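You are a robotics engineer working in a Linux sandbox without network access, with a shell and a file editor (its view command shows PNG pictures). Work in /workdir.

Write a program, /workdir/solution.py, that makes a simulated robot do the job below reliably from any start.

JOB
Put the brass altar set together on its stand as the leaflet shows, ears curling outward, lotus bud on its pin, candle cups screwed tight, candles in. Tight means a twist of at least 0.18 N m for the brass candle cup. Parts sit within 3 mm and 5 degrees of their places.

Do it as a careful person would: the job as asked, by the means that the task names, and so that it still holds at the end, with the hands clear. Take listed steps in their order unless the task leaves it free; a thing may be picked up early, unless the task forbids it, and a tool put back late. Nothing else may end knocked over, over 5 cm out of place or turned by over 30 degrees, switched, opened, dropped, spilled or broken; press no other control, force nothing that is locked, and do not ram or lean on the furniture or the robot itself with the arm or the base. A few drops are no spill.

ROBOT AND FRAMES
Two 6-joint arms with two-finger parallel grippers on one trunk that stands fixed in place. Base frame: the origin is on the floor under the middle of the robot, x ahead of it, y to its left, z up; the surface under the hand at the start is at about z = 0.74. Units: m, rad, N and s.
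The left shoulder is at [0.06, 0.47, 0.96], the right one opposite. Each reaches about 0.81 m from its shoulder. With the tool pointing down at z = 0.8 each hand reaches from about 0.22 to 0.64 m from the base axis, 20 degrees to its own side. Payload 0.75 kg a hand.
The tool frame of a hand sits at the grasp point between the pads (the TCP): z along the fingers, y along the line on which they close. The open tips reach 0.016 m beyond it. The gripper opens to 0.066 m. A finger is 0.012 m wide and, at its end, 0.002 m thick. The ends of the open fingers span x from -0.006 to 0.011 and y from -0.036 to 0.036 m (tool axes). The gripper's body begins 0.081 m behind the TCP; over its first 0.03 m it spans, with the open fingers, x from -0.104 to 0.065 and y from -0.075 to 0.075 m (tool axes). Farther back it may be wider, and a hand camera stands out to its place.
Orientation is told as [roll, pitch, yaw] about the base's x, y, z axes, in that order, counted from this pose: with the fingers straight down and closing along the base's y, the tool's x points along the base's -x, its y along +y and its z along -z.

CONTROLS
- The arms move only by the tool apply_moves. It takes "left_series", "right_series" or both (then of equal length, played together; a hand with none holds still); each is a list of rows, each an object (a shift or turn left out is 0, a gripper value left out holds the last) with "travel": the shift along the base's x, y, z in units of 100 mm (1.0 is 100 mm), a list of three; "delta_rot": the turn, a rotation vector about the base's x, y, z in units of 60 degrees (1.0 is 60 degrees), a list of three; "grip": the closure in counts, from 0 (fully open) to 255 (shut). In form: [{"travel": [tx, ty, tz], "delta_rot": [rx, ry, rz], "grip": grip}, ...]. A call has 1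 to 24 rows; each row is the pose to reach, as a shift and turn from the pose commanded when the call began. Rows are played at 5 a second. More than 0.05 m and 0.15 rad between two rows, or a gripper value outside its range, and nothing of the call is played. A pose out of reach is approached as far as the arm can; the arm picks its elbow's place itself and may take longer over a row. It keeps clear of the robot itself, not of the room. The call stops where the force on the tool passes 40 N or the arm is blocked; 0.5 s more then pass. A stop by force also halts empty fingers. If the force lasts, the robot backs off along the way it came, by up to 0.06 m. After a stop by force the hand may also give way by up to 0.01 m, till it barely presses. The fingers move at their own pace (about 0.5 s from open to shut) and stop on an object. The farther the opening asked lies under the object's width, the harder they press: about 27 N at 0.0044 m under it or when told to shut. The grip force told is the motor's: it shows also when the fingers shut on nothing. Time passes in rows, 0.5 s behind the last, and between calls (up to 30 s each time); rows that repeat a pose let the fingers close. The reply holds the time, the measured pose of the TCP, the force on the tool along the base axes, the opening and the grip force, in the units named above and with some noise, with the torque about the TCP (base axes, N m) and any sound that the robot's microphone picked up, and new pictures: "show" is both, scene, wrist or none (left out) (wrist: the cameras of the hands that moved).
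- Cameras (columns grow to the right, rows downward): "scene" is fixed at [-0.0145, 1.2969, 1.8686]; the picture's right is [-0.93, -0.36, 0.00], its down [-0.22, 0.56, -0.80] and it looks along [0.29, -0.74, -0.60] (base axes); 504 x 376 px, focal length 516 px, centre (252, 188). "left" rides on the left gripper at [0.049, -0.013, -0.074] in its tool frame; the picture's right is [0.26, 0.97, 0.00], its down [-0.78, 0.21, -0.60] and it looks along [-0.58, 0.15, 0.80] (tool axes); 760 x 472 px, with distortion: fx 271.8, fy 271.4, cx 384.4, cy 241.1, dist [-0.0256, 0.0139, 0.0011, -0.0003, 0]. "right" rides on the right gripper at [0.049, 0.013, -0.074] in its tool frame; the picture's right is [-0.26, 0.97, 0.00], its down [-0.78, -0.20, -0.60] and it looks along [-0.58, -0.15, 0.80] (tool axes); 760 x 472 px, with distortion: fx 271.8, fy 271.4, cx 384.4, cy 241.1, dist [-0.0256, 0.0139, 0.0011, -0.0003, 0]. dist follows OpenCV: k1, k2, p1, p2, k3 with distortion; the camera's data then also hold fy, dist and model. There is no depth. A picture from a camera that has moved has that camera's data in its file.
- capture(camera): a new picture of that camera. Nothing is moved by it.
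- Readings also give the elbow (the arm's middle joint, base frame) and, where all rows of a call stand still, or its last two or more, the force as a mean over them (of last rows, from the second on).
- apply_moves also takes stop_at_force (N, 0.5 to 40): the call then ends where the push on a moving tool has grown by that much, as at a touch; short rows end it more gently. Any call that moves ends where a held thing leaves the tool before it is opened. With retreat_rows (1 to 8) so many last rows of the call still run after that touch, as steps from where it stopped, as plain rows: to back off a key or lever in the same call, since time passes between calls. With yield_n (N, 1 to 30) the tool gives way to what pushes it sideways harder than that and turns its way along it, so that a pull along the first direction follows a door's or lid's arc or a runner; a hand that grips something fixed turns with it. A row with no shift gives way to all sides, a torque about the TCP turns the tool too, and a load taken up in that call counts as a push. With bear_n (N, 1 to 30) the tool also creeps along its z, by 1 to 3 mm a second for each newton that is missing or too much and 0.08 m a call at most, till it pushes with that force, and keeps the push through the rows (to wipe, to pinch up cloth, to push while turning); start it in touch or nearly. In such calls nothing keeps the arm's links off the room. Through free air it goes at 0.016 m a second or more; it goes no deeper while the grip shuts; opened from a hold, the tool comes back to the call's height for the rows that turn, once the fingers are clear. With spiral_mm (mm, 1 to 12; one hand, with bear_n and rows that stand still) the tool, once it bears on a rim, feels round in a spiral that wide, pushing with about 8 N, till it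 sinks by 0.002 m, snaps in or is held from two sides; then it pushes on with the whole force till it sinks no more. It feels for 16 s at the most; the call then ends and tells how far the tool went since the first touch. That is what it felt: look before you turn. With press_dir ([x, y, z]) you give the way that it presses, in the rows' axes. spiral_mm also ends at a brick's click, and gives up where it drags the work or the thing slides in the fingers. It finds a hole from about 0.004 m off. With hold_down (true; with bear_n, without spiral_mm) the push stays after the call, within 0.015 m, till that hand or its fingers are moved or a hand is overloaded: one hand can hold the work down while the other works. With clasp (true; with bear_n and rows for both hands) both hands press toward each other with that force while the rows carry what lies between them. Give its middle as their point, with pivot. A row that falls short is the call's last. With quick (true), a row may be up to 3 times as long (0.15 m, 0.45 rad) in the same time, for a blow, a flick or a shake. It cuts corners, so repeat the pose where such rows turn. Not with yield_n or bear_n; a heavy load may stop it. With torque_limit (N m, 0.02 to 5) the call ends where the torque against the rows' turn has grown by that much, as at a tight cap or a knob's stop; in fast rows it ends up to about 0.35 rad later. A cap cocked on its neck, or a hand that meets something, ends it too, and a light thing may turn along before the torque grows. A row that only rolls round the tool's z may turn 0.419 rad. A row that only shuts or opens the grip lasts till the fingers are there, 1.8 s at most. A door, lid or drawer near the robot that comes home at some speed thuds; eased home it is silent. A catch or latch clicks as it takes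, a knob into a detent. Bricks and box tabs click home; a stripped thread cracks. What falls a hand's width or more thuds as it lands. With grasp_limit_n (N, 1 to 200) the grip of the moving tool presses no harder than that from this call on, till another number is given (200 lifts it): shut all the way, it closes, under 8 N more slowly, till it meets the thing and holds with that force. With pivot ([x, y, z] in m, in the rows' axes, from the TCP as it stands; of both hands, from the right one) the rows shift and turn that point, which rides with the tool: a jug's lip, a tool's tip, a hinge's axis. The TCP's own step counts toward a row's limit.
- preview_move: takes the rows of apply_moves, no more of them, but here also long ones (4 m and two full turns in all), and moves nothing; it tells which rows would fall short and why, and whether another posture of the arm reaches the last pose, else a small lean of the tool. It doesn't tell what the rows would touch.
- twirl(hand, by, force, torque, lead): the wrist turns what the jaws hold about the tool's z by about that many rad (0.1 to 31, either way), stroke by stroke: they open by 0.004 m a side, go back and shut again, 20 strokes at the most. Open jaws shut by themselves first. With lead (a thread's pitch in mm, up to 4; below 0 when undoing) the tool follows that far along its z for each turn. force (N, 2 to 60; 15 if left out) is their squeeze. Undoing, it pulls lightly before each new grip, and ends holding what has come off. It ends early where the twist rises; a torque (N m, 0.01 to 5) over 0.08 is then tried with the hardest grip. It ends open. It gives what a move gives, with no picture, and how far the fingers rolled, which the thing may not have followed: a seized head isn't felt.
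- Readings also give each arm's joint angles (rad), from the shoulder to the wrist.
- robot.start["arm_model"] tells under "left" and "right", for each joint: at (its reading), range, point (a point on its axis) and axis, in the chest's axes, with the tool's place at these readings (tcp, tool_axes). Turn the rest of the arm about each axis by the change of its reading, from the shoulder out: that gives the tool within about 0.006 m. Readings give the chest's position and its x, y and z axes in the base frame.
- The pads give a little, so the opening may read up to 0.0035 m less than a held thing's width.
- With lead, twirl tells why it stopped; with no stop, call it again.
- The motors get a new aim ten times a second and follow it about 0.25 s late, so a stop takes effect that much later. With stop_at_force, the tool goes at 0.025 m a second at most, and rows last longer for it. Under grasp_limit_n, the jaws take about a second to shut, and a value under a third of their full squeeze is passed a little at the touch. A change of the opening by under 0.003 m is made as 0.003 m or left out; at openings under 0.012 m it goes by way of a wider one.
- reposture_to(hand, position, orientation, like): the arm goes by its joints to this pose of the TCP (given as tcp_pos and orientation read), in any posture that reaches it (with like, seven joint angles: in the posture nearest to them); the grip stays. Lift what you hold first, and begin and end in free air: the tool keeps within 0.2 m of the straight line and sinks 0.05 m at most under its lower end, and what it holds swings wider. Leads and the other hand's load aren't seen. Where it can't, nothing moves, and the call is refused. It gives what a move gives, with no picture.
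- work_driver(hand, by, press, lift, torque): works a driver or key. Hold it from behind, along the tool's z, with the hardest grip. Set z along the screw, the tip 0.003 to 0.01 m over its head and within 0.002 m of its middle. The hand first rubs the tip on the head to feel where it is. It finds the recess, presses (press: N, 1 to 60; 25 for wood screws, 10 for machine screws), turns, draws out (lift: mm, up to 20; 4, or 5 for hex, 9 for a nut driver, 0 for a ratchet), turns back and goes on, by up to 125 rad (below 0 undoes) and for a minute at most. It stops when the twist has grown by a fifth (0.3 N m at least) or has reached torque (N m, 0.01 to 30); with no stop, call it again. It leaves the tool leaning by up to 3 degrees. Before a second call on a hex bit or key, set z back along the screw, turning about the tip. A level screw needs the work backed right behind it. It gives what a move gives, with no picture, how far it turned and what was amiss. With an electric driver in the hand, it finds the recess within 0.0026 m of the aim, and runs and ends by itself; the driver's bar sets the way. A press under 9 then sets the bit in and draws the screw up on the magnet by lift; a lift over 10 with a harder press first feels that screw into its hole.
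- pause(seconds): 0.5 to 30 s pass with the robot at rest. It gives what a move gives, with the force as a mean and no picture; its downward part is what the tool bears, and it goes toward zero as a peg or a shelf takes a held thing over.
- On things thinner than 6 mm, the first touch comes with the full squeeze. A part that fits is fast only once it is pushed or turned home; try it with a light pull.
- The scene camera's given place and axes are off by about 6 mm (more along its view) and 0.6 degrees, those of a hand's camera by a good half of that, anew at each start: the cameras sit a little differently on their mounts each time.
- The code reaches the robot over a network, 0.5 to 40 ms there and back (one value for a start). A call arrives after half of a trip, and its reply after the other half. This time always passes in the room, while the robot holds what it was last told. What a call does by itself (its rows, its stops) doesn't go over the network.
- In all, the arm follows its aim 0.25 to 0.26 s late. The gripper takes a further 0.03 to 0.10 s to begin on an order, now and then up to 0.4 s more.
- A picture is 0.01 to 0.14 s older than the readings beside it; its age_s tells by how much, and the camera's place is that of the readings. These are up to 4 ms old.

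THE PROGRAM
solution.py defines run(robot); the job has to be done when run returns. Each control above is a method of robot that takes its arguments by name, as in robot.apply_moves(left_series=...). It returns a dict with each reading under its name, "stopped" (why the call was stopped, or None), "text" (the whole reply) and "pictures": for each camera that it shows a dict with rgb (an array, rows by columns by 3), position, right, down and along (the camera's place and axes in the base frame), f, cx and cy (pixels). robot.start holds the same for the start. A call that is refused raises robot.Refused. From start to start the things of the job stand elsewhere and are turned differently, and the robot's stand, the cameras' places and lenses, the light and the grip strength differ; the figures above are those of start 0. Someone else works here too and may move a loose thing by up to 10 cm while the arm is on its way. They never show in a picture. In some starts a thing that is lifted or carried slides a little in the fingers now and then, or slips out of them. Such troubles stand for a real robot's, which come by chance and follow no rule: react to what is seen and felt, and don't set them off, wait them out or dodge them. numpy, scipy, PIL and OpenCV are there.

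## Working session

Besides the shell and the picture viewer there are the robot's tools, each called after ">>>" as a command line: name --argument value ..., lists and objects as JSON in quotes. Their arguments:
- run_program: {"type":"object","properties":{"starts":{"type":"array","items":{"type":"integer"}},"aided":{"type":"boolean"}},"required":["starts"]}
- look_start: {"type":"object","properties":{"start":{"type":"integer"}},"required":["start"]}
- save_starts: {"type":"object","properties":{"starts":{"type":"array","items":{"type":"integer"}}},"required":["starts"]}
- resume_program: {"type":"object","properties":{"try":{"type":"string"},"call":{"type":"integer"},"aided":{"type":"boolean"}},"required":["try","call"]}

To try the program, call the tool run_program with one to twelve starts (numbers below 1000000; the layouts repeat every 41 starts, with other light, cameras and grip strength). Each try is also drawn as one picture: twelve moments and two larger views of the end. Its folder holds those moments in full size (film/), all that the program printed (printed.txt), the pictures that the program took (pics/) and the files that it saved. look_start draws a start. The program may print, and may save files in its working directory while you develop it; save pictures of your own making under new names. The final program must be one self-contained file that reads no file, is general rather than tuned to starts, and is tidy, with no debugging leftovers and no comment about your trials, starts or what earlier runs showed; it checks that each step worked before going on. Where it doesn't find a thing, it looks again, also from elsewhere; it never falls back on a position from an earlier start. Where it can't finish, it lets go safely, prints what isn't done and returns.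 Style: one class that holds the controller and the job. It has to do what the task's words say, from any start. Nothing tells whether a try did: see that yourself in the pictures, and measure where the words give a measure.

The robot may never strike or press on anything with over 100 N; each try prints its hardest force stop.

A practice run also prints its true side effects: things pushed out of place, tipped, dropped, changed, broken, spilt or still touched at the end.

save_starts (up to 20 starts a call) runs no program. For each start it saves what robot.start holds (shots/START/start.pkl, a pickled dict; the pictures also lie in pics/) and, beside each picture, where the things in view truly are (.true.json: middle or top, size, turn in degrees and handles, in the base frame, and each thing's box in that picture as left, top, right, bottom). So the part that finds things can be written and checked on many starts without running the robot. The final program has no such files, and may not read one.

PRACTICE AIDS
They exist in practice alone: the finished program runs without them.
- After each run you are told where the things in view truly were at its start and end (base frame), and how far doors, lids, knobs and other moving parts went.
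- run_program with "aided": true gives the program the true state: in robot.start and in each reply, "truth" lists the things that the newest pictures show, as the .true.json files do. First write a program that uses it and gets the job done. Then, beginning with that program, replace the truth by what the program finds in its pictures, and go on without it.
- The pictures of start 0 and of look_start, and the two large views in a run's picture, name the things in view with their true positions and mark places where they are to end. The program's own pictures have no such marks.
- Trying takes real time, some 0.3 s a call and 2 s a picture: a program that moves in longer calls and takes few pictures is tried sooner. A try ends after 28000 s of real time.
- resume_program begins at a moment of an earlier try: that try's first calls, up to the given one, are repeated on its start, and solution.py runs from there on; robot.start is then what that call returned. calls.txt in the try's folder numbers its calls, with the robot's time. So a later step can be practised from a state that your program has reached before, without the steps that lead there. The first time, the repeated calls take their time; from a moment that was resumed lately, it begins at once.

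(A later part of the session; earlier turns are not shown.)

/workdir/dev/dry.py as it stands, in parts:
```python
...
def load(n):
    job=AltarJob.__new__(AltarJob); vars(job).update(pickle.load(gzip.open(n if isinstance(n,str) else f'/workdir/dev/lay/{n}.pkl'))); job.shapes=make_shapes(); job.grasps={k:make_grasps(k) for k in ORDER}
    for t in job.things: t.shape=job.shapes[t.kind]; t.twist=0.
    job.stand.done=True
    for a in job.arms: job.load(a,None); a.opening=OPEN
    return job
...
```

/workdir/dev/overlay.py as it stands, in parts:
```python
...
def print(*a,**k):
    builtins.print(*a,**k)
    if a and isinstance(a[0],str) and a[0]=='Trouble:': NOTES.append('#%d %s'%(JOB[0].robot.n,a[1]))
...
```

```bash
cd /workdir && cat src/c_vision.py src/f_find.py
```

```text
# ---------------------------------------------------------------- pictures

GRAZING = 0.1  # a face seen flatter than this mirrors what lies behind it and doesn't show


def camera_pose(picture):
    axes = np.array([picture['right'], picture['down'], picture['along']], float).T
    return frame(picture['position'], Rotation.from_matrix(axes).as_matrix())


def tinted(logs):
    """Log colours with more weight on hue than on brightness."""
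    return logs * 3 ** 0.5 + logs.mean(-1, keepdims=True) * (3 ** -0.5 - 3 ** 0.5)


def make_view(picture):
    """A picture with its lens, its colours, their slopes, and how much warmer than the table each pixel is."""
    shades = picture['rgb'].astype(np.float32) + 25
    logs = cv2.GaussianBlur(np.log(shades), (0, 0), 0.7)
    warmth = logs[..., 0] - logs[..., 2]
    table = np.median(np.append(warmth[(warmth < -0.03) & (logs[..., 1] > np.log(100))], -0.25))
    soft = cv2.GaussianBlur(tinted(logs), (0, 0), 0.8)
    return Record(rgb=picture['rgb'], shades=cv2.GaussianBlur(shades, (0, 0), 0.7),
                  foreground=np.clip((warmth - float(table) - 0.15) / 0.35, 0, 1),
                  slopes=[cv2.Sobel(soft, cv2.CV_32F, i, 1 - i, scale=0.25) for i in (1, 0)],
                  focal=np.array([picture['f'], picture.get('fy', picture['f'])]),
                  centre=np.array([picture['cx'], picture['cy']]), lens=np.array(picture.get('dist', np.zeros(5))),
                  free=np.ones(warmth.shape, np.float32))


def pixels(view, points):
    """Pixels of points given in the camera's axes; points far outside the field of view stay outside."""
    flat = points[..., :2] / np.maximum(points[..., 2:], 1e-3)
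    x, y = flat[..., 0], flat[..., 1]
    k1, k2, p1, p2, _ = view.lens
    square = np.minimum(x * x + y * y, 4)
    gain = 1 + k1 * square + k2 * square ** 2 + np.clip(2 * p1 * y + 2 * p2 * x, -0.1, 0.1)
    return np.stack([x * gain + p2 * square, y * gain + p1 * square], -1) * view.focal + view.centre


def project(view, points):
    return pixels(view, (points - view.pose[:3, 3]) @ view.pose[:3, :3])


def sample(image, spots):
    """Bilinear samples at a 2-D array of pixels; zero outside the picture."""
    return cv2.remap(image, np.clip(spots, -9, 9999).astype(np.float32), None, cv2.INTER_LINEAR)


def silhouette(view, solids, pose):
    """The pixels that convex solids cover."""
    covered = np.zeros(view.free.shape, np.uint8)
    for solid in solids:
        points = carry(inv(view.pose) @ pose, solid)
        front, back = points[points[:, 2] >= 0.004], points[points[:, 2] < 0.004]
        if len(front):
            share = (front[:, None, 2:] - 0.004) / (front[:, None, 2:] - back[:, 2:])
            points = np.vstack([front, (front[:, None] + share * (back - front[:, None])).reshape(-1, 3)])
            points = points / points[:, 2:]
            loop = points[cv2.convexHull(points[:, :2].astype(np.float32), returnPoints=False)[:, 0]]
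            loop = np.linspace(loop, np.roll(loop, -1, 0), 12, endpoint=False, axis=1).reshape(-1, 3)
            cv2.fillPoly(covered, [(np.clip(pixels(view, loop), -2e4, 2e4) * 16).astype(np.int32)], 1, shift=4)
    return covered


def hidden(shape, points, eye):
    """Which points the shape hides from the eye, all in the shape's axes."""
    here = points @ shape.planes[:, :3].T + shape.planes[:, 3]
    there = shape.planes[:, :3] @ eye + shape.planes[:, 3]
    with np.errstate(divide='ignore', invalid='ignore'):
        share = here / (here - there)
    enter = np.maximum.reduceat(np.where(here > 0, np.where(there > 0, 2, share), 0), shape.first, axis=1)
    leave = np.minimum.reduceat(np.where((here <= 0) & (there > 0), share, 1), shape.first, axis=1)
    return (enter < leave).any(1)


def outline(view, shape, pose, others=(), spacing=3.0, rim_only=False):
    """Evenly spaced points on the visible edges of a shape, with their pixels and outward normals."""
    eye = carry(inv(pose), view.pose[None, :3, 3])[0]
    sight = eye - shape.ends.mean(1, keepdims=True)
    facing = (sight * shape.normals).sum(2) > GRAZING * norm(sight, axis=2)
    limb = facing[:, 0] != facing[:, 1]
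    rim_only = rim_only or shape.rim_only
    edges = np.nonzero(limb if rim_only else limb | (facing[:, 0] & shape.sharp))[0]
    start, along = shape.ends[edges, 0], shape.ends[edges, 1] - shape.ends[edges, 0]
    sight = sight[edges, 0]
    counts = norm(np.cross(along, sight), axis=1) / np.maximum((sight ** 2).sum(1), 9e-4) * view.focal[0] / spacing
    marks = np.arange(0.5, counts.sum() - 1e-6)
    i = np.searchsorted(np.cumsum(counts), marks)
    points = start[i] + along[i] * (1 - (np.cumsum(counts)[i] - marks) / counts[i])[:, None]
    outward = shape.normals[edges[i]].sum(1)
    outward /= norm(outward, axis=1)[:, None] + 1e-9
    across = np.cross(along[i], points - eye)
    across *= (np.where((across * outward).sum(1) < 0, -1, 1) / (norm(across, axis=1) + 1e-12))[:, None]
    spots = project(view, carry(pose, points))
    keep = sample(view.free, spots[None])[0] > 0.99 if len(i) else np.zeros(0, bool)
    keep[keep] = ~hidden(shape, (points + 2e-4 * outward)[keep], eye)
    if rim_only:
        keep[keep] = ~hidden(shape, (eye + 3 * (points + 3e-4 * across - eye))[keep], eye)
    for other, place in others:
        relative = inv(place) @ pose
        origin = carry(relative, eye[None])[0]
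        ends = carry(relative, points + 2e-4 * outward)
        rays = ends - origin
        share = np.clip((rays @ (other.middle - origin)) / (rays * rays).sum(1), 0, 1)
        near = keep & (norm(origin + share[:, None] * rays - other.middle, axis=1) < other.radius)
        if near.any():
            keep[near] = ~hidden(other, ends[near], origin)
    points, spots = points[keep], spots[keep]
    tangent = project(view, carry(pose, points + 1e-3 * along[i][keep])) - spots
    normals = tangent[:, ::-1] * [1, -1] / (norm(tangent, axis=1)[:, None] + 1e-12)
    side = ((project(view, carry(pose, points + 1e-4 * across[keep])) - spots) * normals).sum(1)
    return Record(points=points, spots=spots, normals=normals * np.where(side < 0, -1, 1)[:, None],
                  limb=limb[edges[i]][keep], share=keep.mean() if len(keep) else 0.0)


def edges_near(view, line, reach):
    """Offsets and strengths of the colour steps along each normal of an outline."""
    steps = np.arange(-reach, reach + 0.01, 0.5)
    normals = line.normals[:, None]
    spots, tangents = line.spots[:, None] + steps[:, None] * normals, normals[..., ::-1] * [-1, 1]
    ahead, behind = (sum(sample(view.shades, spots + side * normals + k * tangents) for k in (-1, 0, 1))
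                     for side in (0.7, -0.7))
    level = np.sqrt(ahead.max(1, keepdims=True) * np.maximum(ahead.min(1, keepdims=True), 75)) + 1
    size = norm(tinted((ahead - behind) / level), axis=2) * (sample(view.free, spots) > 0.99)
    before, at, after = size[:, :-2], size[:, 1:-1], size[:, 2:]
    peak = (at >= before) & (at > after) & (before > 0) & (after > 0)
    fine = np.clip((before - after) / np.minimum(before - 2 * at + after, -1e-6), -1, 1) / 4
    return steps[1:-1] + fine, peak * (at ** 2 / (at ** 2 + 0.15 ** 2)) ** 2


def pull(edges, at, width):
    """How far, and how surely, the picture's edges pull outline points that have moved by `at`."""
    offsets, strengths = edges
    offsets = offsets - at[:, None]
    weights = strengths * np.exp(-0.5 * (offsets / width) ** 2)
    total = weights.sum(1)
    return (weights * offsets).sum(1) / (total + 1e-9), total / (total + 0.25)


def pixel_slopes(view, pose, line):
    """Pixel shift along each normal for a step of the thing (shift, and turn about its origin)."""
    axes, levers = view.pose[:3, :3], line.points @ pose[:3, :3].T
    points = (pose[:3, 3] + levers - view.pose[:3, 3]) @ axes
    flat = line.normals * view.focal / points[:, 2:]
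    shift = np.c_[flat, -(flat * points[:, :2]).sum(1) / points[:, 2]] @ axes.T
    return np.c_[shift, np.cross(levers, shift)]


def lever(offset):
    """Turns a step about one point into the same step about a point that lies `offset` from it."""
    matrix = np.eye(6)
    matrix[:3, 3:] = np.cross(np.eye(3), offset).T
    return matrix


def contrast(view, line, poses, depth=2.0):
    """For each pose: summed foreground inside less outside the outline, and the number of points seen."""
    spots = project(view, carry(poses, line.points))
    seen = sample(view.free, spots)
    step = sample(view.foreground, spots - depth * line.normals) - sample(view.foreground, spots + depth * line.normals)
    return (step * seen).sum(1), seen.sum(1)


def edginess(view, line, poses):
    """For each pose: summed strength of the colour steps across the outline, and the number of points seen."""
    spots = project(view, carry(poses, line.points))
    seen = sample(view.free, spots)
    x, y = (sample(slope, spots) for slope in view.slopes)
    nx, ny = line.normals[:, :1], line.normals[:, 1:]
    across, along = ((x * nx + y * ny) ** 2).sum(2), ((y * nx - x * ny) ** 2).sum(2)
    return (np.maximum(across - 2 * along, 0) / (across + 0.15 ** 2) * seen).sum(1), seen.sum(1)


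def match(views, shape, poses, others=(), measures=(contrast, edginess), spacing=4.0):
    """How well the pictures show the shape at each of some nearby poses (0 to 1), and on how many points."""
    base = poses[norm(poses[:, :3, 3] - poses[:, :3, 3].mean(0), axis=1).argmin()]
    score, count = np.zeros(len(poses)), np.zeros(len(poses))
    for measure in measures:
        total, count = np.zeros(len(poses)), np.zeros(len(poses))
        for view in views:
            line = outline(view, shape, base, others, spacing, rim_only=measure is contrast)
            if len(line.points) >= 6:
                value, seen = measure(view, line, poses)
                total, count = total + value, count + seen
        score += total / (count + 8) / len(measures)
    return score, count


def lattice(*ranges):
    """All combinations of evenly spaced values; each range is (half extent, step)."""
    axes = [np.arange(-round(extent / step), round(extent / step) + 1) * step for extent, step in ranges]
    return np.stack(np.meshgrid(*axes, indexing='ij'), -1).reshape(-1, len(axes))


def seek(view, shape, pose, spread, others, seed):
    """The step, within what the covariance `spread` allows, that brings an outline near the picture's edges."""
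    random, stiffness = np.random.default_rng(seed), inv(spread)
    step, cloud = np.zeros(6), spread
    size = shape.halves.max(0).min() * view.focal[0] / norm(carry(pose, shape.middle[None])[0] - view.pose[:3, 3])
    for _ in range(9):
        line = outline(view, shape, nudged(pose, step), others, spacing=4 + size / 8)
        if len(line.points) < 8:
            break
        slopes = pixel_slopes(view, nudged(pose, step), line)
        blur = np.sqrt(((slopes @ cloud) * slopes).sum(1).mean())
        if blur < 1.2:
            break
        rim = outline(view, shape, nudged(pose, step), others, spacing=4 + size / 8, rim_only=True)
        steps = step + 1.3 * random.standard_normal((500, 6)) @ np.linalg.cholesky(cloud).T
        poses = nudged(pose, steps)
        score = edginess(view, line, poses)[0] / len(line.points) - 0.004 * ((steps @ stiffness) * steps).sum(1)
        if len(rim.points):
            score += contrast(view, rim, poses, np.clip(blur / 2, 2, 2 + size / 2))[0] / (len(rim.points) + 10)
        best = steps[np.argsort(-score)[:25]]
        step = best[:4].mean(0)
        cloud = (best - step).T @ (best - step) / len(best) + 0.03 * cloud
    return step


def align(view, shape, pose, spread, others, step):
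    """Draws a shape's edges onto the picture's: the step, the information gained, and the share of edges that show."""
    stiffness = inv(spread)
    for width in (2.0, 1.2, 0.9):
        moved, before = nudged(pose, step), step
        line = outline(view, shape, moved, others, spacing=2.5)
        if len(line.points) < 12:
            return Record(step=np.zeros(6), information=np.zeros((6, 6)), support=0.0, count=0, surprise=0.0, share=0.0)
        edges, slopes = edges_near(view, line, np.ceil(3 * width)), pixel_slopes(view, moved, line)
        for _ in range(3):
            offsets, weights = pull(edges, slopes @ (step - before), width)
            weighted = slopes.T * weights / (3 * width ** 2)
            step = step + np.linalg.solve(weighted @ slopes + stiffness, weighted @ offsets - stiffness @ step)
    return Record(step=step, information=weighted @ slopes, support=(weights * (abs(offsets) < 1)).mean(),
                  count=len(weights), surprise=np.sqrt(step @ stiffness @ step), share=line.share)


def fit(view, shape, pose, spread, others=(), tries=1):
    """The best alignment of a shape with a picture, from where it is thought to be and from some searches round it."""
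    starts = [np.zeros(6)] + [seek(view, shape, pose, spread, others, seed) for seed in range(tries)]
    fits = [align(view, shape, pose, spread, others, start) for start in starts]
    count = np.median([found.count for found in fits])
    return max(fits, key=lambda found: found.support * min(found.count / (count + 1), 1) - 0.003 * found.surprise ** 2)


GRID = 2.5 * MM
GROUND = np.stack(np.meshgrid(np.arange(0.12, 0.86, GRID), np.arange(-0.76, 0.76, GRID), [0.0], indexing='ij'), -1)[:, :, 0]


def occupancy(views, height):
    """A map of the table that is high where all views show foreground at this height, and low where one doesn't."""
    points, total, weight = GROUND + height * UP, 0, 0
    for view in views:
        spots = project(view, points)
        seen = sample(view.unexplained, spots) * np.minimum(0.3 / norm(points - view.pose[:3, 3], axis=2), 1) ** 2
        total, weight = total + seen * sample(view.foreground, spots), weight + seen
    return (((total + 0.03) / (weight + 0.06)) ** 2).astype(np.float32)


def footprint(shape, axes):
    """A filter that answers to the shape's outline from above, with free table round it."""
    half = int((shape.radius + norm(shape.middle)) / GRID) + 8
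    inside = np.zeros((2 * half + 1, 2 * half + 1), np.uint8)
    for solid in shape.solids:
        cells = ((solid @ axes.T)[:, 1::-1] / GRID + half) * 16
        cv2.fillConvexPoly(inside, cv2.convexHull(cells.astype(np.int32)), 1, shift=4)
    around = cv2.dilate(inside, cv2.getStructuringElement(cv2.MORPH_ELLIPSE, (11, 11))) - inside
    return (inside / inside.sum() - around / around.sum()).astype(np.float32)


def clearest(views, point, count=7):
    """The views that show a point from nearest by."""
    worth = [sample(view.free, project(view, point + lattice(*[(0.012, 0.012)] * 3))[None]).mean()
             / norm(point - view.pose[:3, 3]) for view in views]
    return [views[i] for i in np.argsort(worth)[::-1][:count] if worth[i] > 0]


def bore_shows(views, shape, pose):
    """How much darker than the face round it the middle of a part's top is (0 to 1)."""
    points = carry(pose, np.vstack([ring(1.2, 0, count=4), ring(6.5, 0, count=8)]) * MM + shape.corners[:, 2].max() * UP)
    spots = [project(view, points)[None] for view in views]
    shades = [tinted(np.log(sample(view.shades, at)[0])).sum(1)
              for view, at in zip(views, spots) if sample(view.free, at).min() > 0.99]
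    return np.median([np.clip(np.median(shade[4:]) - shade[:4].min(), 0, 1) for shade in shades]) if shades else 0.5

    # ------------------------------------------------------------ finding things

    def revisit(self, view):
        self.locate(view.arm, view.q)
        view.pose = place_of(view.arm.camera)

    def spot_stand(self, view):
        """The best pose for the stand's board in one view, by foreground on it and table round it, and its score."""
        x, y, yaw = lattice((0.24, 0.02), (0.36, 0.02), (90 * DEG, 10 * DEG)).T
        poses = upright(x + 0.52, y, TABLE, yaw + np.pi / 2)
        inside = np.c_[lattice((168, 42), (48, 48)), np.full(27, 24)] * MM
        around = np.linspace(oblong(208, 88, 12), np.roll(oblong(208, 88, 12), 1, 0), 8, endpoint=False) * MM
        signed = (view.foreground - 0.5) * view.free
        score = (sample(signed, project(view, carry(poses, inside))).mean(1)
                 - sample(signed, project(view, carry(poses, around.reshape(-1, 3)))).mean(1))
        return score.max(), poses[score.argmax()]

    def find_stand(self, views):
        """Finds the stand and, from how it shows in all views, the errors of both arms."""
        spots = []
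        for view in views:
            self.revisit(view)
            self.mask_fingers(view)
            spots.append(self.spot_stand(view))
        order = np.argsort([-score for score, _ in spots])
        self.restate(self.stand, spots[order[0]][1], doubt(30, yaw=6))
        for i in order:
            self.revisit(views[i])
            self.observe(views[i], self.stand)

    def explain(self, views, things):
        """Takes the things' silhouettes out of what is still to be explained in the views."""
        for view, thing in itertools.product(views, things):
            view.unexplained = view.unexplained * (1 - cv2.dilate(silhouette(view, thing.shape.solids, place_of(thing)), None))

    def candidates(self, views, kind, rests, count):
        """The likeliest poses of a kind of part among its ways to rest on the table, each with its score."""
        shape, maps, peaks, found = self.shapes[kind], {}, [], []
        for rest in rests:
            corners = carry(rest, shape.corners)
            level = round(corners[(norm(corners[:, :2], axis=1) + 0.02 * corners[:, 2]).argmax(), 2], 2)
            if level not in maps:
                maps[level] = occupancy(views, level)
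            answer = cv2.filter2D(maps[level], -1, footprint(shape, rest[:3, :3]))
            top = (answer == cv2.dilate(answer, np.ones((13, 13)))) & (answer > 0.12)
            peaks += [(value, shifted(rest, point)) for value, point in zip(answer[top], GROUND[top])]
        for _, pose in sorted(peaks, key=lambda peak: -peak[0])[:count]:
            near, others = clearest(views, pose[:3, 3]), self.scenery()
            for size in (2.5, 1):
                x, y, yaw = lattice(*[(3 * size * MM, size * MM)] * 2, (3.2 * size * DEG * (len(rests) > 1), 1.6 * size * DEG)).T
                poses = nudged(pose, np.c_[x, y, np.zeros((len(x), 3)), yaw])
                scores = match(near, shape, poses, others)[0]
                pose = poses[scores.argmax()]
            bonus = 0.3 * (bore_shows(near, shape, pose) - 0.5) if kind in THREADED and pose[2, 2] > 0.9 else 0
            found.append(Record(kind=kind, pose=pose, score=scores.max() + bonus))
        return found

    def pick_out(self, views, kinds, found):
        """Shares the candidates' places out among the wanted kinds; None for one that doesn't show."""
        places = []
        for entry in sorted(found, key=lambda entry: -entry.score):
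            middle = carry(entry.pose, self.shapes[entry.kind].middle[None])[0, :2]
            place = next((place for place in places if norm(place['middle'] - middle) < 0.022), None)
            if place is None:
                places.append({'middle': middle, entry.kind: entry})
            else:
                place.setdefault(entry.kind, entry)
        scores = np.array([[place[kind].score if kind in place else 0 for place in places] + [0.4] * len(kinds)
                           for kind in kinds])
        return [places[j][kinds[i]] if j < len(places) else None for i, j in zip(*linear_sum_assignment(-scores))]

    def stock_holder(self, views, holder):
        """Turns the holder's model so that what stands in it fits, and adds those candles and ears."""
        near = clearest(views, holder.local[:3, 3], 9)

        def score(kind, pose):
            x, y = lattice(*[(3 * MM, MM)] * 2).T
            return match(near, self.shapes[kind], shifted(pose, np.c_[x, y, 0 * x]), self.scenery(), (edginess,))[0].max()

        def stock(base):
            places = [[('candle', base @ upright(x * MM, 0, CANDLE_SEAT * MM))] for x in CANDLE_HOLES]
            places += [[('ear', base @ upright(x * MM, 0, HOLDER_TOP * MM, yaw)) for yaw in (0, np.pi)] for x in SLOTS]
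            found = [max((Record(kind=kind, pose=pose, score=score(kind, pose)) for kind, pose in ways),
                         key=lambda entry: entry.score) for ways in places]
            return base, [entry for entry in found if entry.score > 0.4]

        holder.local, found = max(stock(holder.local), stock(holder.local @ upright(0, 0, 0, np.pi)),
                                  key=lambda way: sum(entry.score for entry in way[1]))
        for entry in found:
            self.restate(self.enrol_thing(entry.kind, entry.pose, doubt(1)), entry.pose, doubt(0.7, 0.3, 1.5, 2), holder)

    def find_parts(self, views):
        """Finds the holder and the parts that are not yet in place, the large ones first."""
        for view in views:
            self.revisit(view)
            view.unexplained = view.free
        self.explain(views, self.things)
        for group in (['holder'], ['pot', 'lid'], ['bud'] + 2 * [*THREADED, 'cup'], ['ear'] * 2):
            kinds, known = list(group), len(self.things)
            for thing in self.things:
                if thing.kind in kinds:
                    kinds.remove(thing.kind)
            found = [entry for kind in dict.fromkeys(kinds) for entry in self.candidates(views, kind, rests(kind), 14)]
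            for entry in filter(None, self.pick_out(views, kinds, found) if kinds else []):
                thing = self.enrol_thing(entry.kind, entry.pose, doubt(3, yaw=3))
                if entry.kind == 'holder':
                    self.stock_holder(views, thing)
            self.explain(views, self.things[known:])

    def refine(self, views):
        for view in views:
            self.revisit(view)
            for thing in sorted(self.things, key=lambda thing: -thing.shape.radius):
                self.observe(view, thing)

    def map_table(self, views):
        """Notes the table's top, and the leaflet behind the stand as an obstacle."""
        filled = occupancy(views, TABLE)
        labels, stats = cv2.connectedComponentsWithStats((filled < 0.04).astype(np.uint8))[1:3]
        rim = ConvexHull(GROUND[labels == 1 + stats[1:, cv2.CC_STAT_AREA].argmax()][:, :2]).equations
        spots = GROUND[::4, ::4].reshape(-1, 3)
        self.table = spots[(spots[:, :2] @ rim[:, :2].T + rim[:, 2]).max(1) < -0.045]
        x, y, yaw = lattice((0.09, 0.006), (0.2, 0.007), (16 * DEG, 2 * DEG)).T
        poses = upright(x + self.stand.local[0, 3] + 0.2, y + self.stand.local[1, 3], TABLE, yaw)

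        def covered(inset):
            corners = oblong(25, LEAFLET_SPAN - inset, 0, 25 + inset)[[1, 0, 3, 2]] * MM
            points = carry(poses, np.linspace(corners[:-1], corners[1:], 16).reshape(-1, 3))
            return sample(np.minimum(filled, 0.12), (points - GROUND[0, 0])[..., 1::-1] / GRID) @ np.tile([1, 3, 1], 16)

        leaflet = make_shape([block([(50, LEAFLET_SPAN + 6, z + dz) for dz in (0, 25)], 44 + z / 4) for z in range(0, 300, 25)])
        self.fixtures.append((leaflet, poses[(covered(5) - covered(-5)).argmax()]))
```

```bash
cd /workdir && cat dev/overlay.py dev/e13.py dev/e12.py dev/e15.py build.sh dev/sub.py; ls runs | tail -12; ls dev | head -100
```

```text
import pickle,time,os,traceback
np.set_printoptions(suppress=True,precision=1,linewidth=200)
K6=np.array([1e3]*3+[57.3]*3)
class Logged:
    def __init__(s,robot,first=0):
        s.r=robot; s.start=robot.start; s.Refused=robot.Refused; s.log=[]; s.n=first-1; s.note('start',{},robot.start)
    def note(s,name,kw,o):
        s.n+=1; o['n']=s.n
        d={k:v for k,v in o.items() if k!='pictures'}; d['pictures']={h:{k:v for k,v in p.items() if k!='rgb'} for h,p in o.get('pictures',{}).items()}
        s.log.append((name,kw,d))
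        if o.get('stopped') or 'out of reach' in o.get('text',''): print('   !! #%d'%s.n,o.get('stopped'),[l for l in o['text'].split('\n') if 'reach' in l])
        for l in o.get('text','').split('\n'):
            if 'sound' in l.lower() or 'heard' in l.lower(): print('   ~~ #%d'%s.n,l)
    def __getattr__(s,name):
        def f(**kw):
            try: o=getattr(s.r,name)(**kw)
            except s.Refused as e: s.n+=1; print('   !! refused',e); raise
            s.note(name,kw,o); return o
        return f
    def save(s): pickle.dump(s.log,open('log.pkl','wb'))
def state_of(job):
    d={k:v for k,v in vars(job).items() if k not in('robot','shapes','grasps','reply','views')}
    return d
class Dev(AltarJob):
    verbose=True
    def checkpoint(s,tag=''):
        n=s.robot.n; os.makedirs('ck',exist_ok=True); import gzip
        pickle.dump(state_of(s),gzip.open('ck/%d.pkl'%n,'wb',1)); print('CK #%d t=%.0f'%(n,s.reply['t']),tag)
    def truth_near(s,thing):
        c=carry(place_of(thing),thing.shape.middle[None])[0]
        T=[t for t in s.reply.get('truth',[]) if thing.kind in t['name'] and not(thing.kind=='candle' and 'cup' in t['name'])]
        if not T: return ''
        t=min(T,key=lambda t:norm(t['centre']-c)); return 'true %s z%s tilt %s yaw %s'%(np.array(t['centre'][:2])*1e3,np.array(t.get('foot_top_z',0))*1e3-740,t.get('tilt'),t.get('yaw'))
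    def observe(s,view,thing,*a,**k):
        before=thing.local; f=AltarJob.observe(s,view,thing,*a,**k); s.seen.append((thing,f,before)); return f
    def snap(s,arm):
        s.seen=[]; v=AltarJob.snap(s,arm); s.last=v; return v
    def look(s,arm,target,*a,**k):
        r=AltarJob.look(s,arm,target,*a,**k); T=place_of(target)
        s.looks.append(Record(n=s.robot.n,side=arm.side,pose=s.last.pose,tool=arm.local,opening=arm.opening,things=[(t.kind,place_of(t)) for t in s.things],target=s.things.index(target) if target in s.things else -1))
        f=[f for t,f,b in s.seen if t is target][-1]; st=[f for t,f,b in s.seen if t is s.stand]
        bad=' '.join('%s:%.2f'%(t.kind,f.support) for t,f,b in s.seen if f.count>30 and not f.taken and t is not target)
        print('  look #%d %s sup %.2f n%d sur %.1f step %s | stand %s | at %s lean %.1f'%(s.robot.n,target.kind,f.support,f.count,f.surprise,f.step*K6,'%.2f %.1f'%(st[0].support,st[0].surprise) if st else '',(T[:3,3]-TABLE*UP)*1e3,np.degrees(np.arccos(min(1,T[2,2])))),s.truth_near(target),('bad '+bad) if bad else '')
        return r
    def glide(s,arm,goal,*a,**k):
        r=AltarJob.glide(s,arm,goal,*a,**k)
        if s.verbose: print('    glide #%d z %.1f err %s F %s'%(s.robot.n,goal[2,3]*1e3-740,gap(arm.local,goal)*K6,np.array(s.reply[arm.side+'_contact_force'])),'lags',*['%.2f/%.2f'%tuple(x) for x in np.degrees(arm.lags[1:3])])
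        return r
    def swing(s,arm,q):
        q0=arm.q
        try: AltarJob.swing(s,arm,q)
        except s.robot.Refused: print('   from',np.degrees(q0),'to',np.degrees(q)); raise
        if s.verbose: print('    swing #%d %s q %s miss %s'%(s.robot.n,arm.side,np.degrees(q).round().astype(int),np.degrees(q-arm.q)))
    def grip(s,arm,*a,**k):
        AltarJob.grip(s,arm,*a,**k); print('    grip #%d open %.1f force %.1f'%(s.robot.n,arm.opening*1e3,s.reply[arm.side+'_finger_force']))
    def wind(s,st,a0,angle,**k):
        r=AltarJob.wind(s,st,a0,angle,**k); arm=st.arm
        if arm.opening<.03: print('    wind #%d to %.0f twist %.2f err %s F %s'%(s.robot.n,np.degrees(angle),r,gap(arm.local,upright(*place_of(st.cup)[:3,3],angle)@st.hold)*K6,np.array(s.reply[arm.side+'_contact_force'])))
        return r
    def best_stroke(s,cup):
        st=AltarJob.best_stroke(s,cup); print('STROKE',st.arm.side,'half %.0f tilt %.0f cost %.1f'%(np.degrees(st.half),np.degrees(np.arccos(-st.hold[2,2])),st.cost)); return st
    def step(s):
        s.checkpoint(); return AltarJob.step(s)
    def survey(s):
        t=time.process_time(); AltarJob.survey(s); print('SURVEY %d cpu %.0f:'%(s.surveys,time.process_time()-t),' '.join('%s(%.0f,%.0f)'%(t.kind,*place_of(t)[:2,3]*1e3) for t in s.things if not t.done))
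    def pick(s,m):
        T=m.path[2]; print('PICK %s %s at %s cost %.1f tilt %.0f head %.0f -> %s %s'%(m.thing.kind,m.arm.side,place_of(m.thing)[:2,3]*1e3,m.cost,np.degrees(np.arccos(-T[2,2])),np.degrees(np.arctan2(T[1,2],T[0,2])),'seat' if m.seat.final else 'relay',place_of(m.seat)[:2,3]*1e3))
        return AltarJob.pick(s,m)
def begin(robot,resume=None):
    if resume:
        import gzip
        tag,n=resume; job=Dev.__new__(Dev); vars(job).update(pickle.load(gzip.open('/workdir/runs/%s/ck/%d.pkl'%(tag,n))))
        job.robot=Logged(robot,n); job.shapes=make_shapes(); job.grasps={k:make_grasps(k) for k in ORDER}; job.seen=[]; job.looks=[]
        for t in job.things: t.shape=job.shapes[t.kind]; vars(t).setdefault('twist',0.0)
        if not hasattr(job,'surveys'):
            job.surveys=1
            for a in job.arms: a.lags=np.zeros((6,2)); a.lag_spread=LAG_DOUBT[:, None] ** 2 * np.eye(2)
        job.stand.done=True; job.read(robot.start)
    else:
        Dev.seen=[]; job=Dev(Logged(robot)); job.looks=[]; job.seen=[]
    return job
_state_of=state_of
def state_of(job): return {k:v for k,v in _state_of(job).items() if k not in('seen','looks','last')}
def finish(job):
    job.robot.save(); pickle.dump(job.looks,open('looks.pkl','wb'))
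WANT=dict(bell=(135,791),vase=(135,828),pan=(135,858),neck=(135,878),cup=(135,907),candle=(135,937.5),pot=(0,807),ear=(61.5,846),lid=(0,862),bud=(0,895))
def verdict(job):
    T={}
    for cam in('scene','left','right'):
        for t in job.robot.capture(camera=cam).get('truth',[]): T[tuple(t['centre'])]=t
    T=list(T.values()); kind=lambda t:next((k for k in ORDER if k in t['name']),None)
    B=[np.array(t['centre'])*1e3 for t in T if kind(t)=='bell']
    if len(B)<2: return print('VERDICT no truth',len(T))
    c=(B[0]+B[1])/2; u=(B[0]-B[1])/norm(B[0]-B[1]); out=[]; n=0; worst=(0,0)
    for t in T:
        k=kind(t)
        if k is None or 'holder' in t['name'] or 'block' in t['name']: continue
        p=np.array(t['centre'])*1e3; a=(p-c)@u; e=norm(c+u*np.sign(a)*WANT[k][0]+UP*(WANT[k][1]-c[2])-p); n+=1
        dy=abs((t['yaw']-np.degrees(np.arctan2(u[1],u[0]))+90)%180-90) if k in('pot','ear','lid') else 0
        if e>2.6 or t['tilt']>4 or dy>4: out.append('%s off %.1f tilt %d yaw %.0f'%(k,e,t['tilt'],dy))
        else: worst=(max(worst[0],e),max(worst[1],t['tilt'],dy))
    print('VERDICT %d seen, worst %.1f mm %.0f deg, twists %s'%(n,*worst,['%.2f'%t.twist for t in job.mounted('cup')]),'BAD(%d) '%len(out)+'; '.join(out[:3]) if out else 'OK')
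import builtins
NOTES=[]
def print(*a,**k):
    builtins.print(*a,**k)
    if a and isinstance(a[0],str) and a[0]=='Trouble:': NOTES.append('#%d %s'%(JOB[0].robot.n,a[1]))
JOB=[]
def play_out(job,work):
    JOB.append(job)
    try: work()
    except Exception: traceback.print_exc(file=__import__('sys').stdout); NOTES.append(traceback.format_exc()[-300:])
    print('\n'*1800,end=''); print('; '.join(NOTES)[:600]); verdict(job); finish(job)
def run(robot):
    job=begin(robot); play_out(job,job.assemble)
def run(robot):
    job=begin(robot,('025_start1',929))
    try:
        while job.step(): pass
        job.park(job.arms)
    except Exception: traceback.print_exc(file=__import__('sys').stdout)
    finish(job)

def run(robot):
    import resource
    job=begin(robot); job.verbose=False; Dev.survey=AltarJob.survey; t0=time.time(); job.survey(); job.checkpoint(); T={}
    for _,_,o in job.robot.log:
        for t in o.get('truth',[]): T[tuple(t['centre'])]=t
    pickle.dump(list(T.values()),open('truth.pkl','wb')); finish(job)
    print(len(job.things),'things; rss',resource.getrusage(0).ru_maxrss>>10,'t0 %.0f real %.0f'%(t0%3600,time.time()-t0))
#!/bin/bash
cd /workdir
if [ -z "$1" ]; then cat src/[a-z]_*.py > solution.py; else cat src/[a-z]_*.py dev/overlay.py dev/$1.py > solution.py; fi
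python3 -m pyflakes solution.py 2>/dev/null | head; python3 -c "import ast;ast.parse(open('/workdir/solution.py').read())"; wc -l solution.py
def sub(p,a,b):
    p='/workdir/src/'+p if '/' not in p else p
    s=open(p).read(); assert s.count(a)==1,(p,a,s.count(a)); open(p,'w').write(s.replace(a,b))
032_start5
032_start6
032_start7
032_start9
033_start10
033_start12
033_start13
033_start15
033_start2
033_start22
033_start3
033_start8
base0.py
base1.py
calib.py
crop.py
ctx.sh
dry.py
e10.py
e11.py
e12.py
e13.py
e14.py
e15.py
e5.py
e6.py
e7.py
e8.py
e9.py
exp1.py
exp2.py
exp3.py
exp4.py
exp_base.py
fing.pkl
geo.py
lay
lib.py
lk.py
logger.py
models.py
mont.py
overlay.py
poses.txt
qs.py
rt.py
show.py
src_033
st.py
stands.pkl
stat.py
sub.py
t1.py
t10.py
t11.py
t12.py
t13.py
t14.py
t15.py
t16.py
t17.py
t18.py
t19.py
t2.py
t20.py
t21.py
t22.py
t23.py
t24.py
t25.py
t26.py
t27.py
t28.py
t29.py
t3.py
t30.py
t31.py
t32.py
t33.py
t34.py
t4.py
t40.py
t41.py
t42.py
t43.py
t44.py
t45.py
t46.py
t47.py
t48.py
t5.py
t50.py
t51.py
t52.py
t53.py
t54.py
t55.py
t56.py
t57.py
t58.py
t59.py
t6.py
t60.py
t61.py
t62.py
t63.py
t64.py
t7.py
t8.py
t9.py
tune.py
v
```

```bash
cd /workdir && cat dev/st.py dev/rt.py dev/dry.py; cat > dev/t70.py <<'E'
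import pickle,glob,numpy as np
np.set_printoptions(suppress=True,precision=0,linewidth=200)
for d in sorted(glob.glob('/workdir/runs/03[123]*')):
    try: L=pickle.load(open(d+'/log.pkl','rb'))
    except Exception: continue
    for i,(n,kw,o) in enumerate(L):
        if o.get('stopped') and 'left the tool' in o['stopped']:
            s=kw.get('hand') or ('left' if 'left_series' in kw else 'right'); p=L[i-1][2]
            f=lambda o:(np.array(o[s+'_tcp_pos'])-[0,0,.74])*1e3
            print(d[-11:],i,n,s,'from',f(p),'at',f(o),'goal',(np.array(kw.get('position',[0,0,.74]))-[0,0,.74])*1e3,'dt %.1f'%(o['t']-p['t']),'open %.0f->%.0f'%(p[s+'_opening']*1e3,o[s+'_opening']*1e3))
E
python3 dev/t70.py; ls runs/033_start2
```

```text
"""st.py TAG...: all stopped calls"""
from lib import *
np.set_printoptions(precision=0)
for tag in sys.argv[1:]:
    L=pickle.load(open(run_dir(tag)+'/log.pkl','rb')); A={s:make_arm(s,L[0][2]) for s in('left','right')}
    for i,(name,kw,o) in enumerate(L):
        if o.get('stopped'):
            s='left' if 'left hand' in o['stopped'] else 'right'; a=A[s]; p=L[i-1][2]
            print(tag,'#%d'%o['n'],name[:5],o['stopped'][20:70],'dt %.1f'%(o['t']-p['t']),[l for l in o['text'].split('\n') if 'heard' in l])
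            print('    q',np.degrees(read_arm(a,p)[0]),'->',np.degrees(np.array(kw['like'])[a.index]*a.sense) if 'like' in kw else '','at',np.degrees(read_arm(a,o)[0]),'tcp',(np.array(p[s+'_tcp_pos'])-TABLE*UP)*1e3,(np.array(o[s+'_tcp_pos'])-TABLE*UP)*1e3,'F',np.array(o[s+'_contact_force']),'op %.0f'%(o[s+'_opening']*1e3))
"""rt.py layouts: routes in a dry run"""
from dry import *
def go(job,arm,q,out,tag):
    calls=[0]; room=job.room
    def counted(*a): calls[0]+=1; return room(*a)
    job.room=counted; t=time.process_time(); way=job.route(arm,q); t=time.process_time()-t; del job.room
    pts=np.vstack([arm.q,way]); Q=np.vstack([np.linspace(a,b,20) for a,b in zip(pts,pts[1:])]); g=job.room(arm,Q)[0]
    h=np.degrees((np.maximum(-np.diff(Q[:,1]),0)*(overload(arm,Q[1:],arm.weight)>0)).sum())
    out.append((t,'%s n%d z%s g%.0f/%.0f%s'%(tag,calls[0],'-'.join('%.0f'%z for z in (true_pose(arm,pts)[:,2,3]-TABLE)*100),g.min()*1e3,min(g[0],g[-1])*1e3,' HOIST %.1f'%h if h>.3 else ''),bool(arm.held))); job.locate(arm,q)
def one(n):
    job=load(n); out=[]
    for kind in ORDER:
        while job.seats(kind):
            m=job.next_move(kind); a=m.arm
            for o in job.arms:
                if o is not a and abs(o.q-PARK).max()>.1: go(job,o,PARK,out,'park')
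            go(job,a,joints_for(a,m.path[0],joints_for(a,m.path[2])),out,'to '+kind)
            job.locate(a,joints_for(a,m.path[2],a.q)); job.restate(m.thing,place_of(m.thing),IN_HAND,a); job.load(a,m.thing); a.opening=job.grasps[kind].widths[m.grasp]
            job.locate(a,sparing_joints(a,m.path[5:])[0]); c,p=job.release_path(a,m.seat)
            go(job,a,joints_for(a,p[5],joints_for(a,p[2])),out,describe(m))
            job.load(a,None); mount(job,m.thing,m.seat); a.opening=open_for(a.opening); job.locate(a,joints_for(a,p[0],a.q))
    return '%d cpu %.0f max %.1f: '%(n,sum(o[0] for o in out),max(o[0] for o in out))+' | '.join(o[1] for o in out if o[2] or o[0]>1.5)
if __name__=='__main__':
    for r in Pool(2).imap(one,[int(a) for a in sys.argv[1:]]): print(r,flush=True)
"""dry.py [layouts]: planner dry runs"""
from lib import *
import gzip
from multiprocessing import Pool
def load(n):
    job=AltarJob.__new__(AltarJob); vars(job).update(pickle.load(gzip.open(n if isinstance(n,str) else f'/workdir/dev/lay/{n}.pkl'))); job.shapes=make_shapes(); job.grasps={k:make_grasps(k) for k in ORDER}
    for t in job.things: t.shape=job.shapes[t.kind]; t.twist=0.
    job.stand.done=True
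    for a in job.arms: job.load(a,None); a.opening=OPEN
    return job
def describe(m):
    T=m.path[2]; return '%s%s%s %.1f'%(m.thing.kind[:3],m.arm.side[0].upper(),'' if m.seat.final else '>' if m.seat.parent is None else '>H',m.cost)
def mount(job,thing,seat): job.restate(thing,place_of(seat),doubt(1),seat.parent); thing.done=seat.final; thing.seat=seat
def dry(job,until=None,quiet=4):
    out=[]
    for m in filter(None,map(job.early_move,[t for t in job.things if t.kind in ORDER and not t.done])): out.append('early '+describe(m)); mount(job,m.thing,m.seat)
    for kind in ORDER:
        if kind==until: break
        for _ in range(7):
            if not job.seats(kind): break
            try: m=job.next_move(kind)
            except RuntimeError as e:
                m=Record(thing=[t for t in job.things if t.kind==kind and not t.done][0],seat=job.seats(kind)[0]); out.append('FAIL %s%s'%(kind,(place_of(m.thing)[:2,3]-job.stand.local[:2,3]).round(3)))
            else:
                if m.cost>quiet or not m.seat.final: out.append(describe(m))
            mount(job,m.thing,m.seat)
            if kind=='cup' and m.thing.done:
                s=job.best_stroke(m.thing)
                if s.cost>7: out.append('stroke %.0f h%.0f'%(s.cost,np.degrees(s.half)))
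    return out
def one(n):
    job=load(n); t=time.time(); o=dry(job); return '%d %s %ds: '%(n,job.stand.local[:2,3],time.time()-t)+' | '.join(o)
LAY=sorted(int(os.path.basename(f)[:-4]) for f in glob.glob('/workdir/dev/lay/*.pkl'))
if __name__=='__main__':
    for r in Pool(2).imap(one,[int(a) for a in sys.argv[1:]] or LAY): print(r,flush=True)
/031_start4 781 reposture_to left from [445. 376. 108.] at [446. 375. 342.] goal [446. 376. 355.] dt 2.8 open 21->0
033_start10 282 reposture_to right from [ 471. -135.   59.] at [ 471. -130.  190.] goal [ 474. -125.  212.] dt 2.2 open 45->0
033_start10 969 reposture_to left from [587. 431. 191.] at [587. 430. 192.] goal [614. 265. 203.] dt 0.6 open 28->0
033_start12 406 apply_moves right from [597. -99.  67.] at [597. -98.  68.] goal [0. 0. 0.] dt 0.9 open 24->0
033_start15 55 reposture_to left from [594. 298.  61.] at [599. 294. 159.] goal [602. 298. 218.] dt 1.7 open 45->0
/033_start8 295 reposture_to right from [687. -87.  89.] at [689. -85. 131.] goal [691. -87. 235.] dt 1.5 open 21->0
calls.txt
ck
film.png
log.pkl
looks.pkl
printed.txt
solution.py
```

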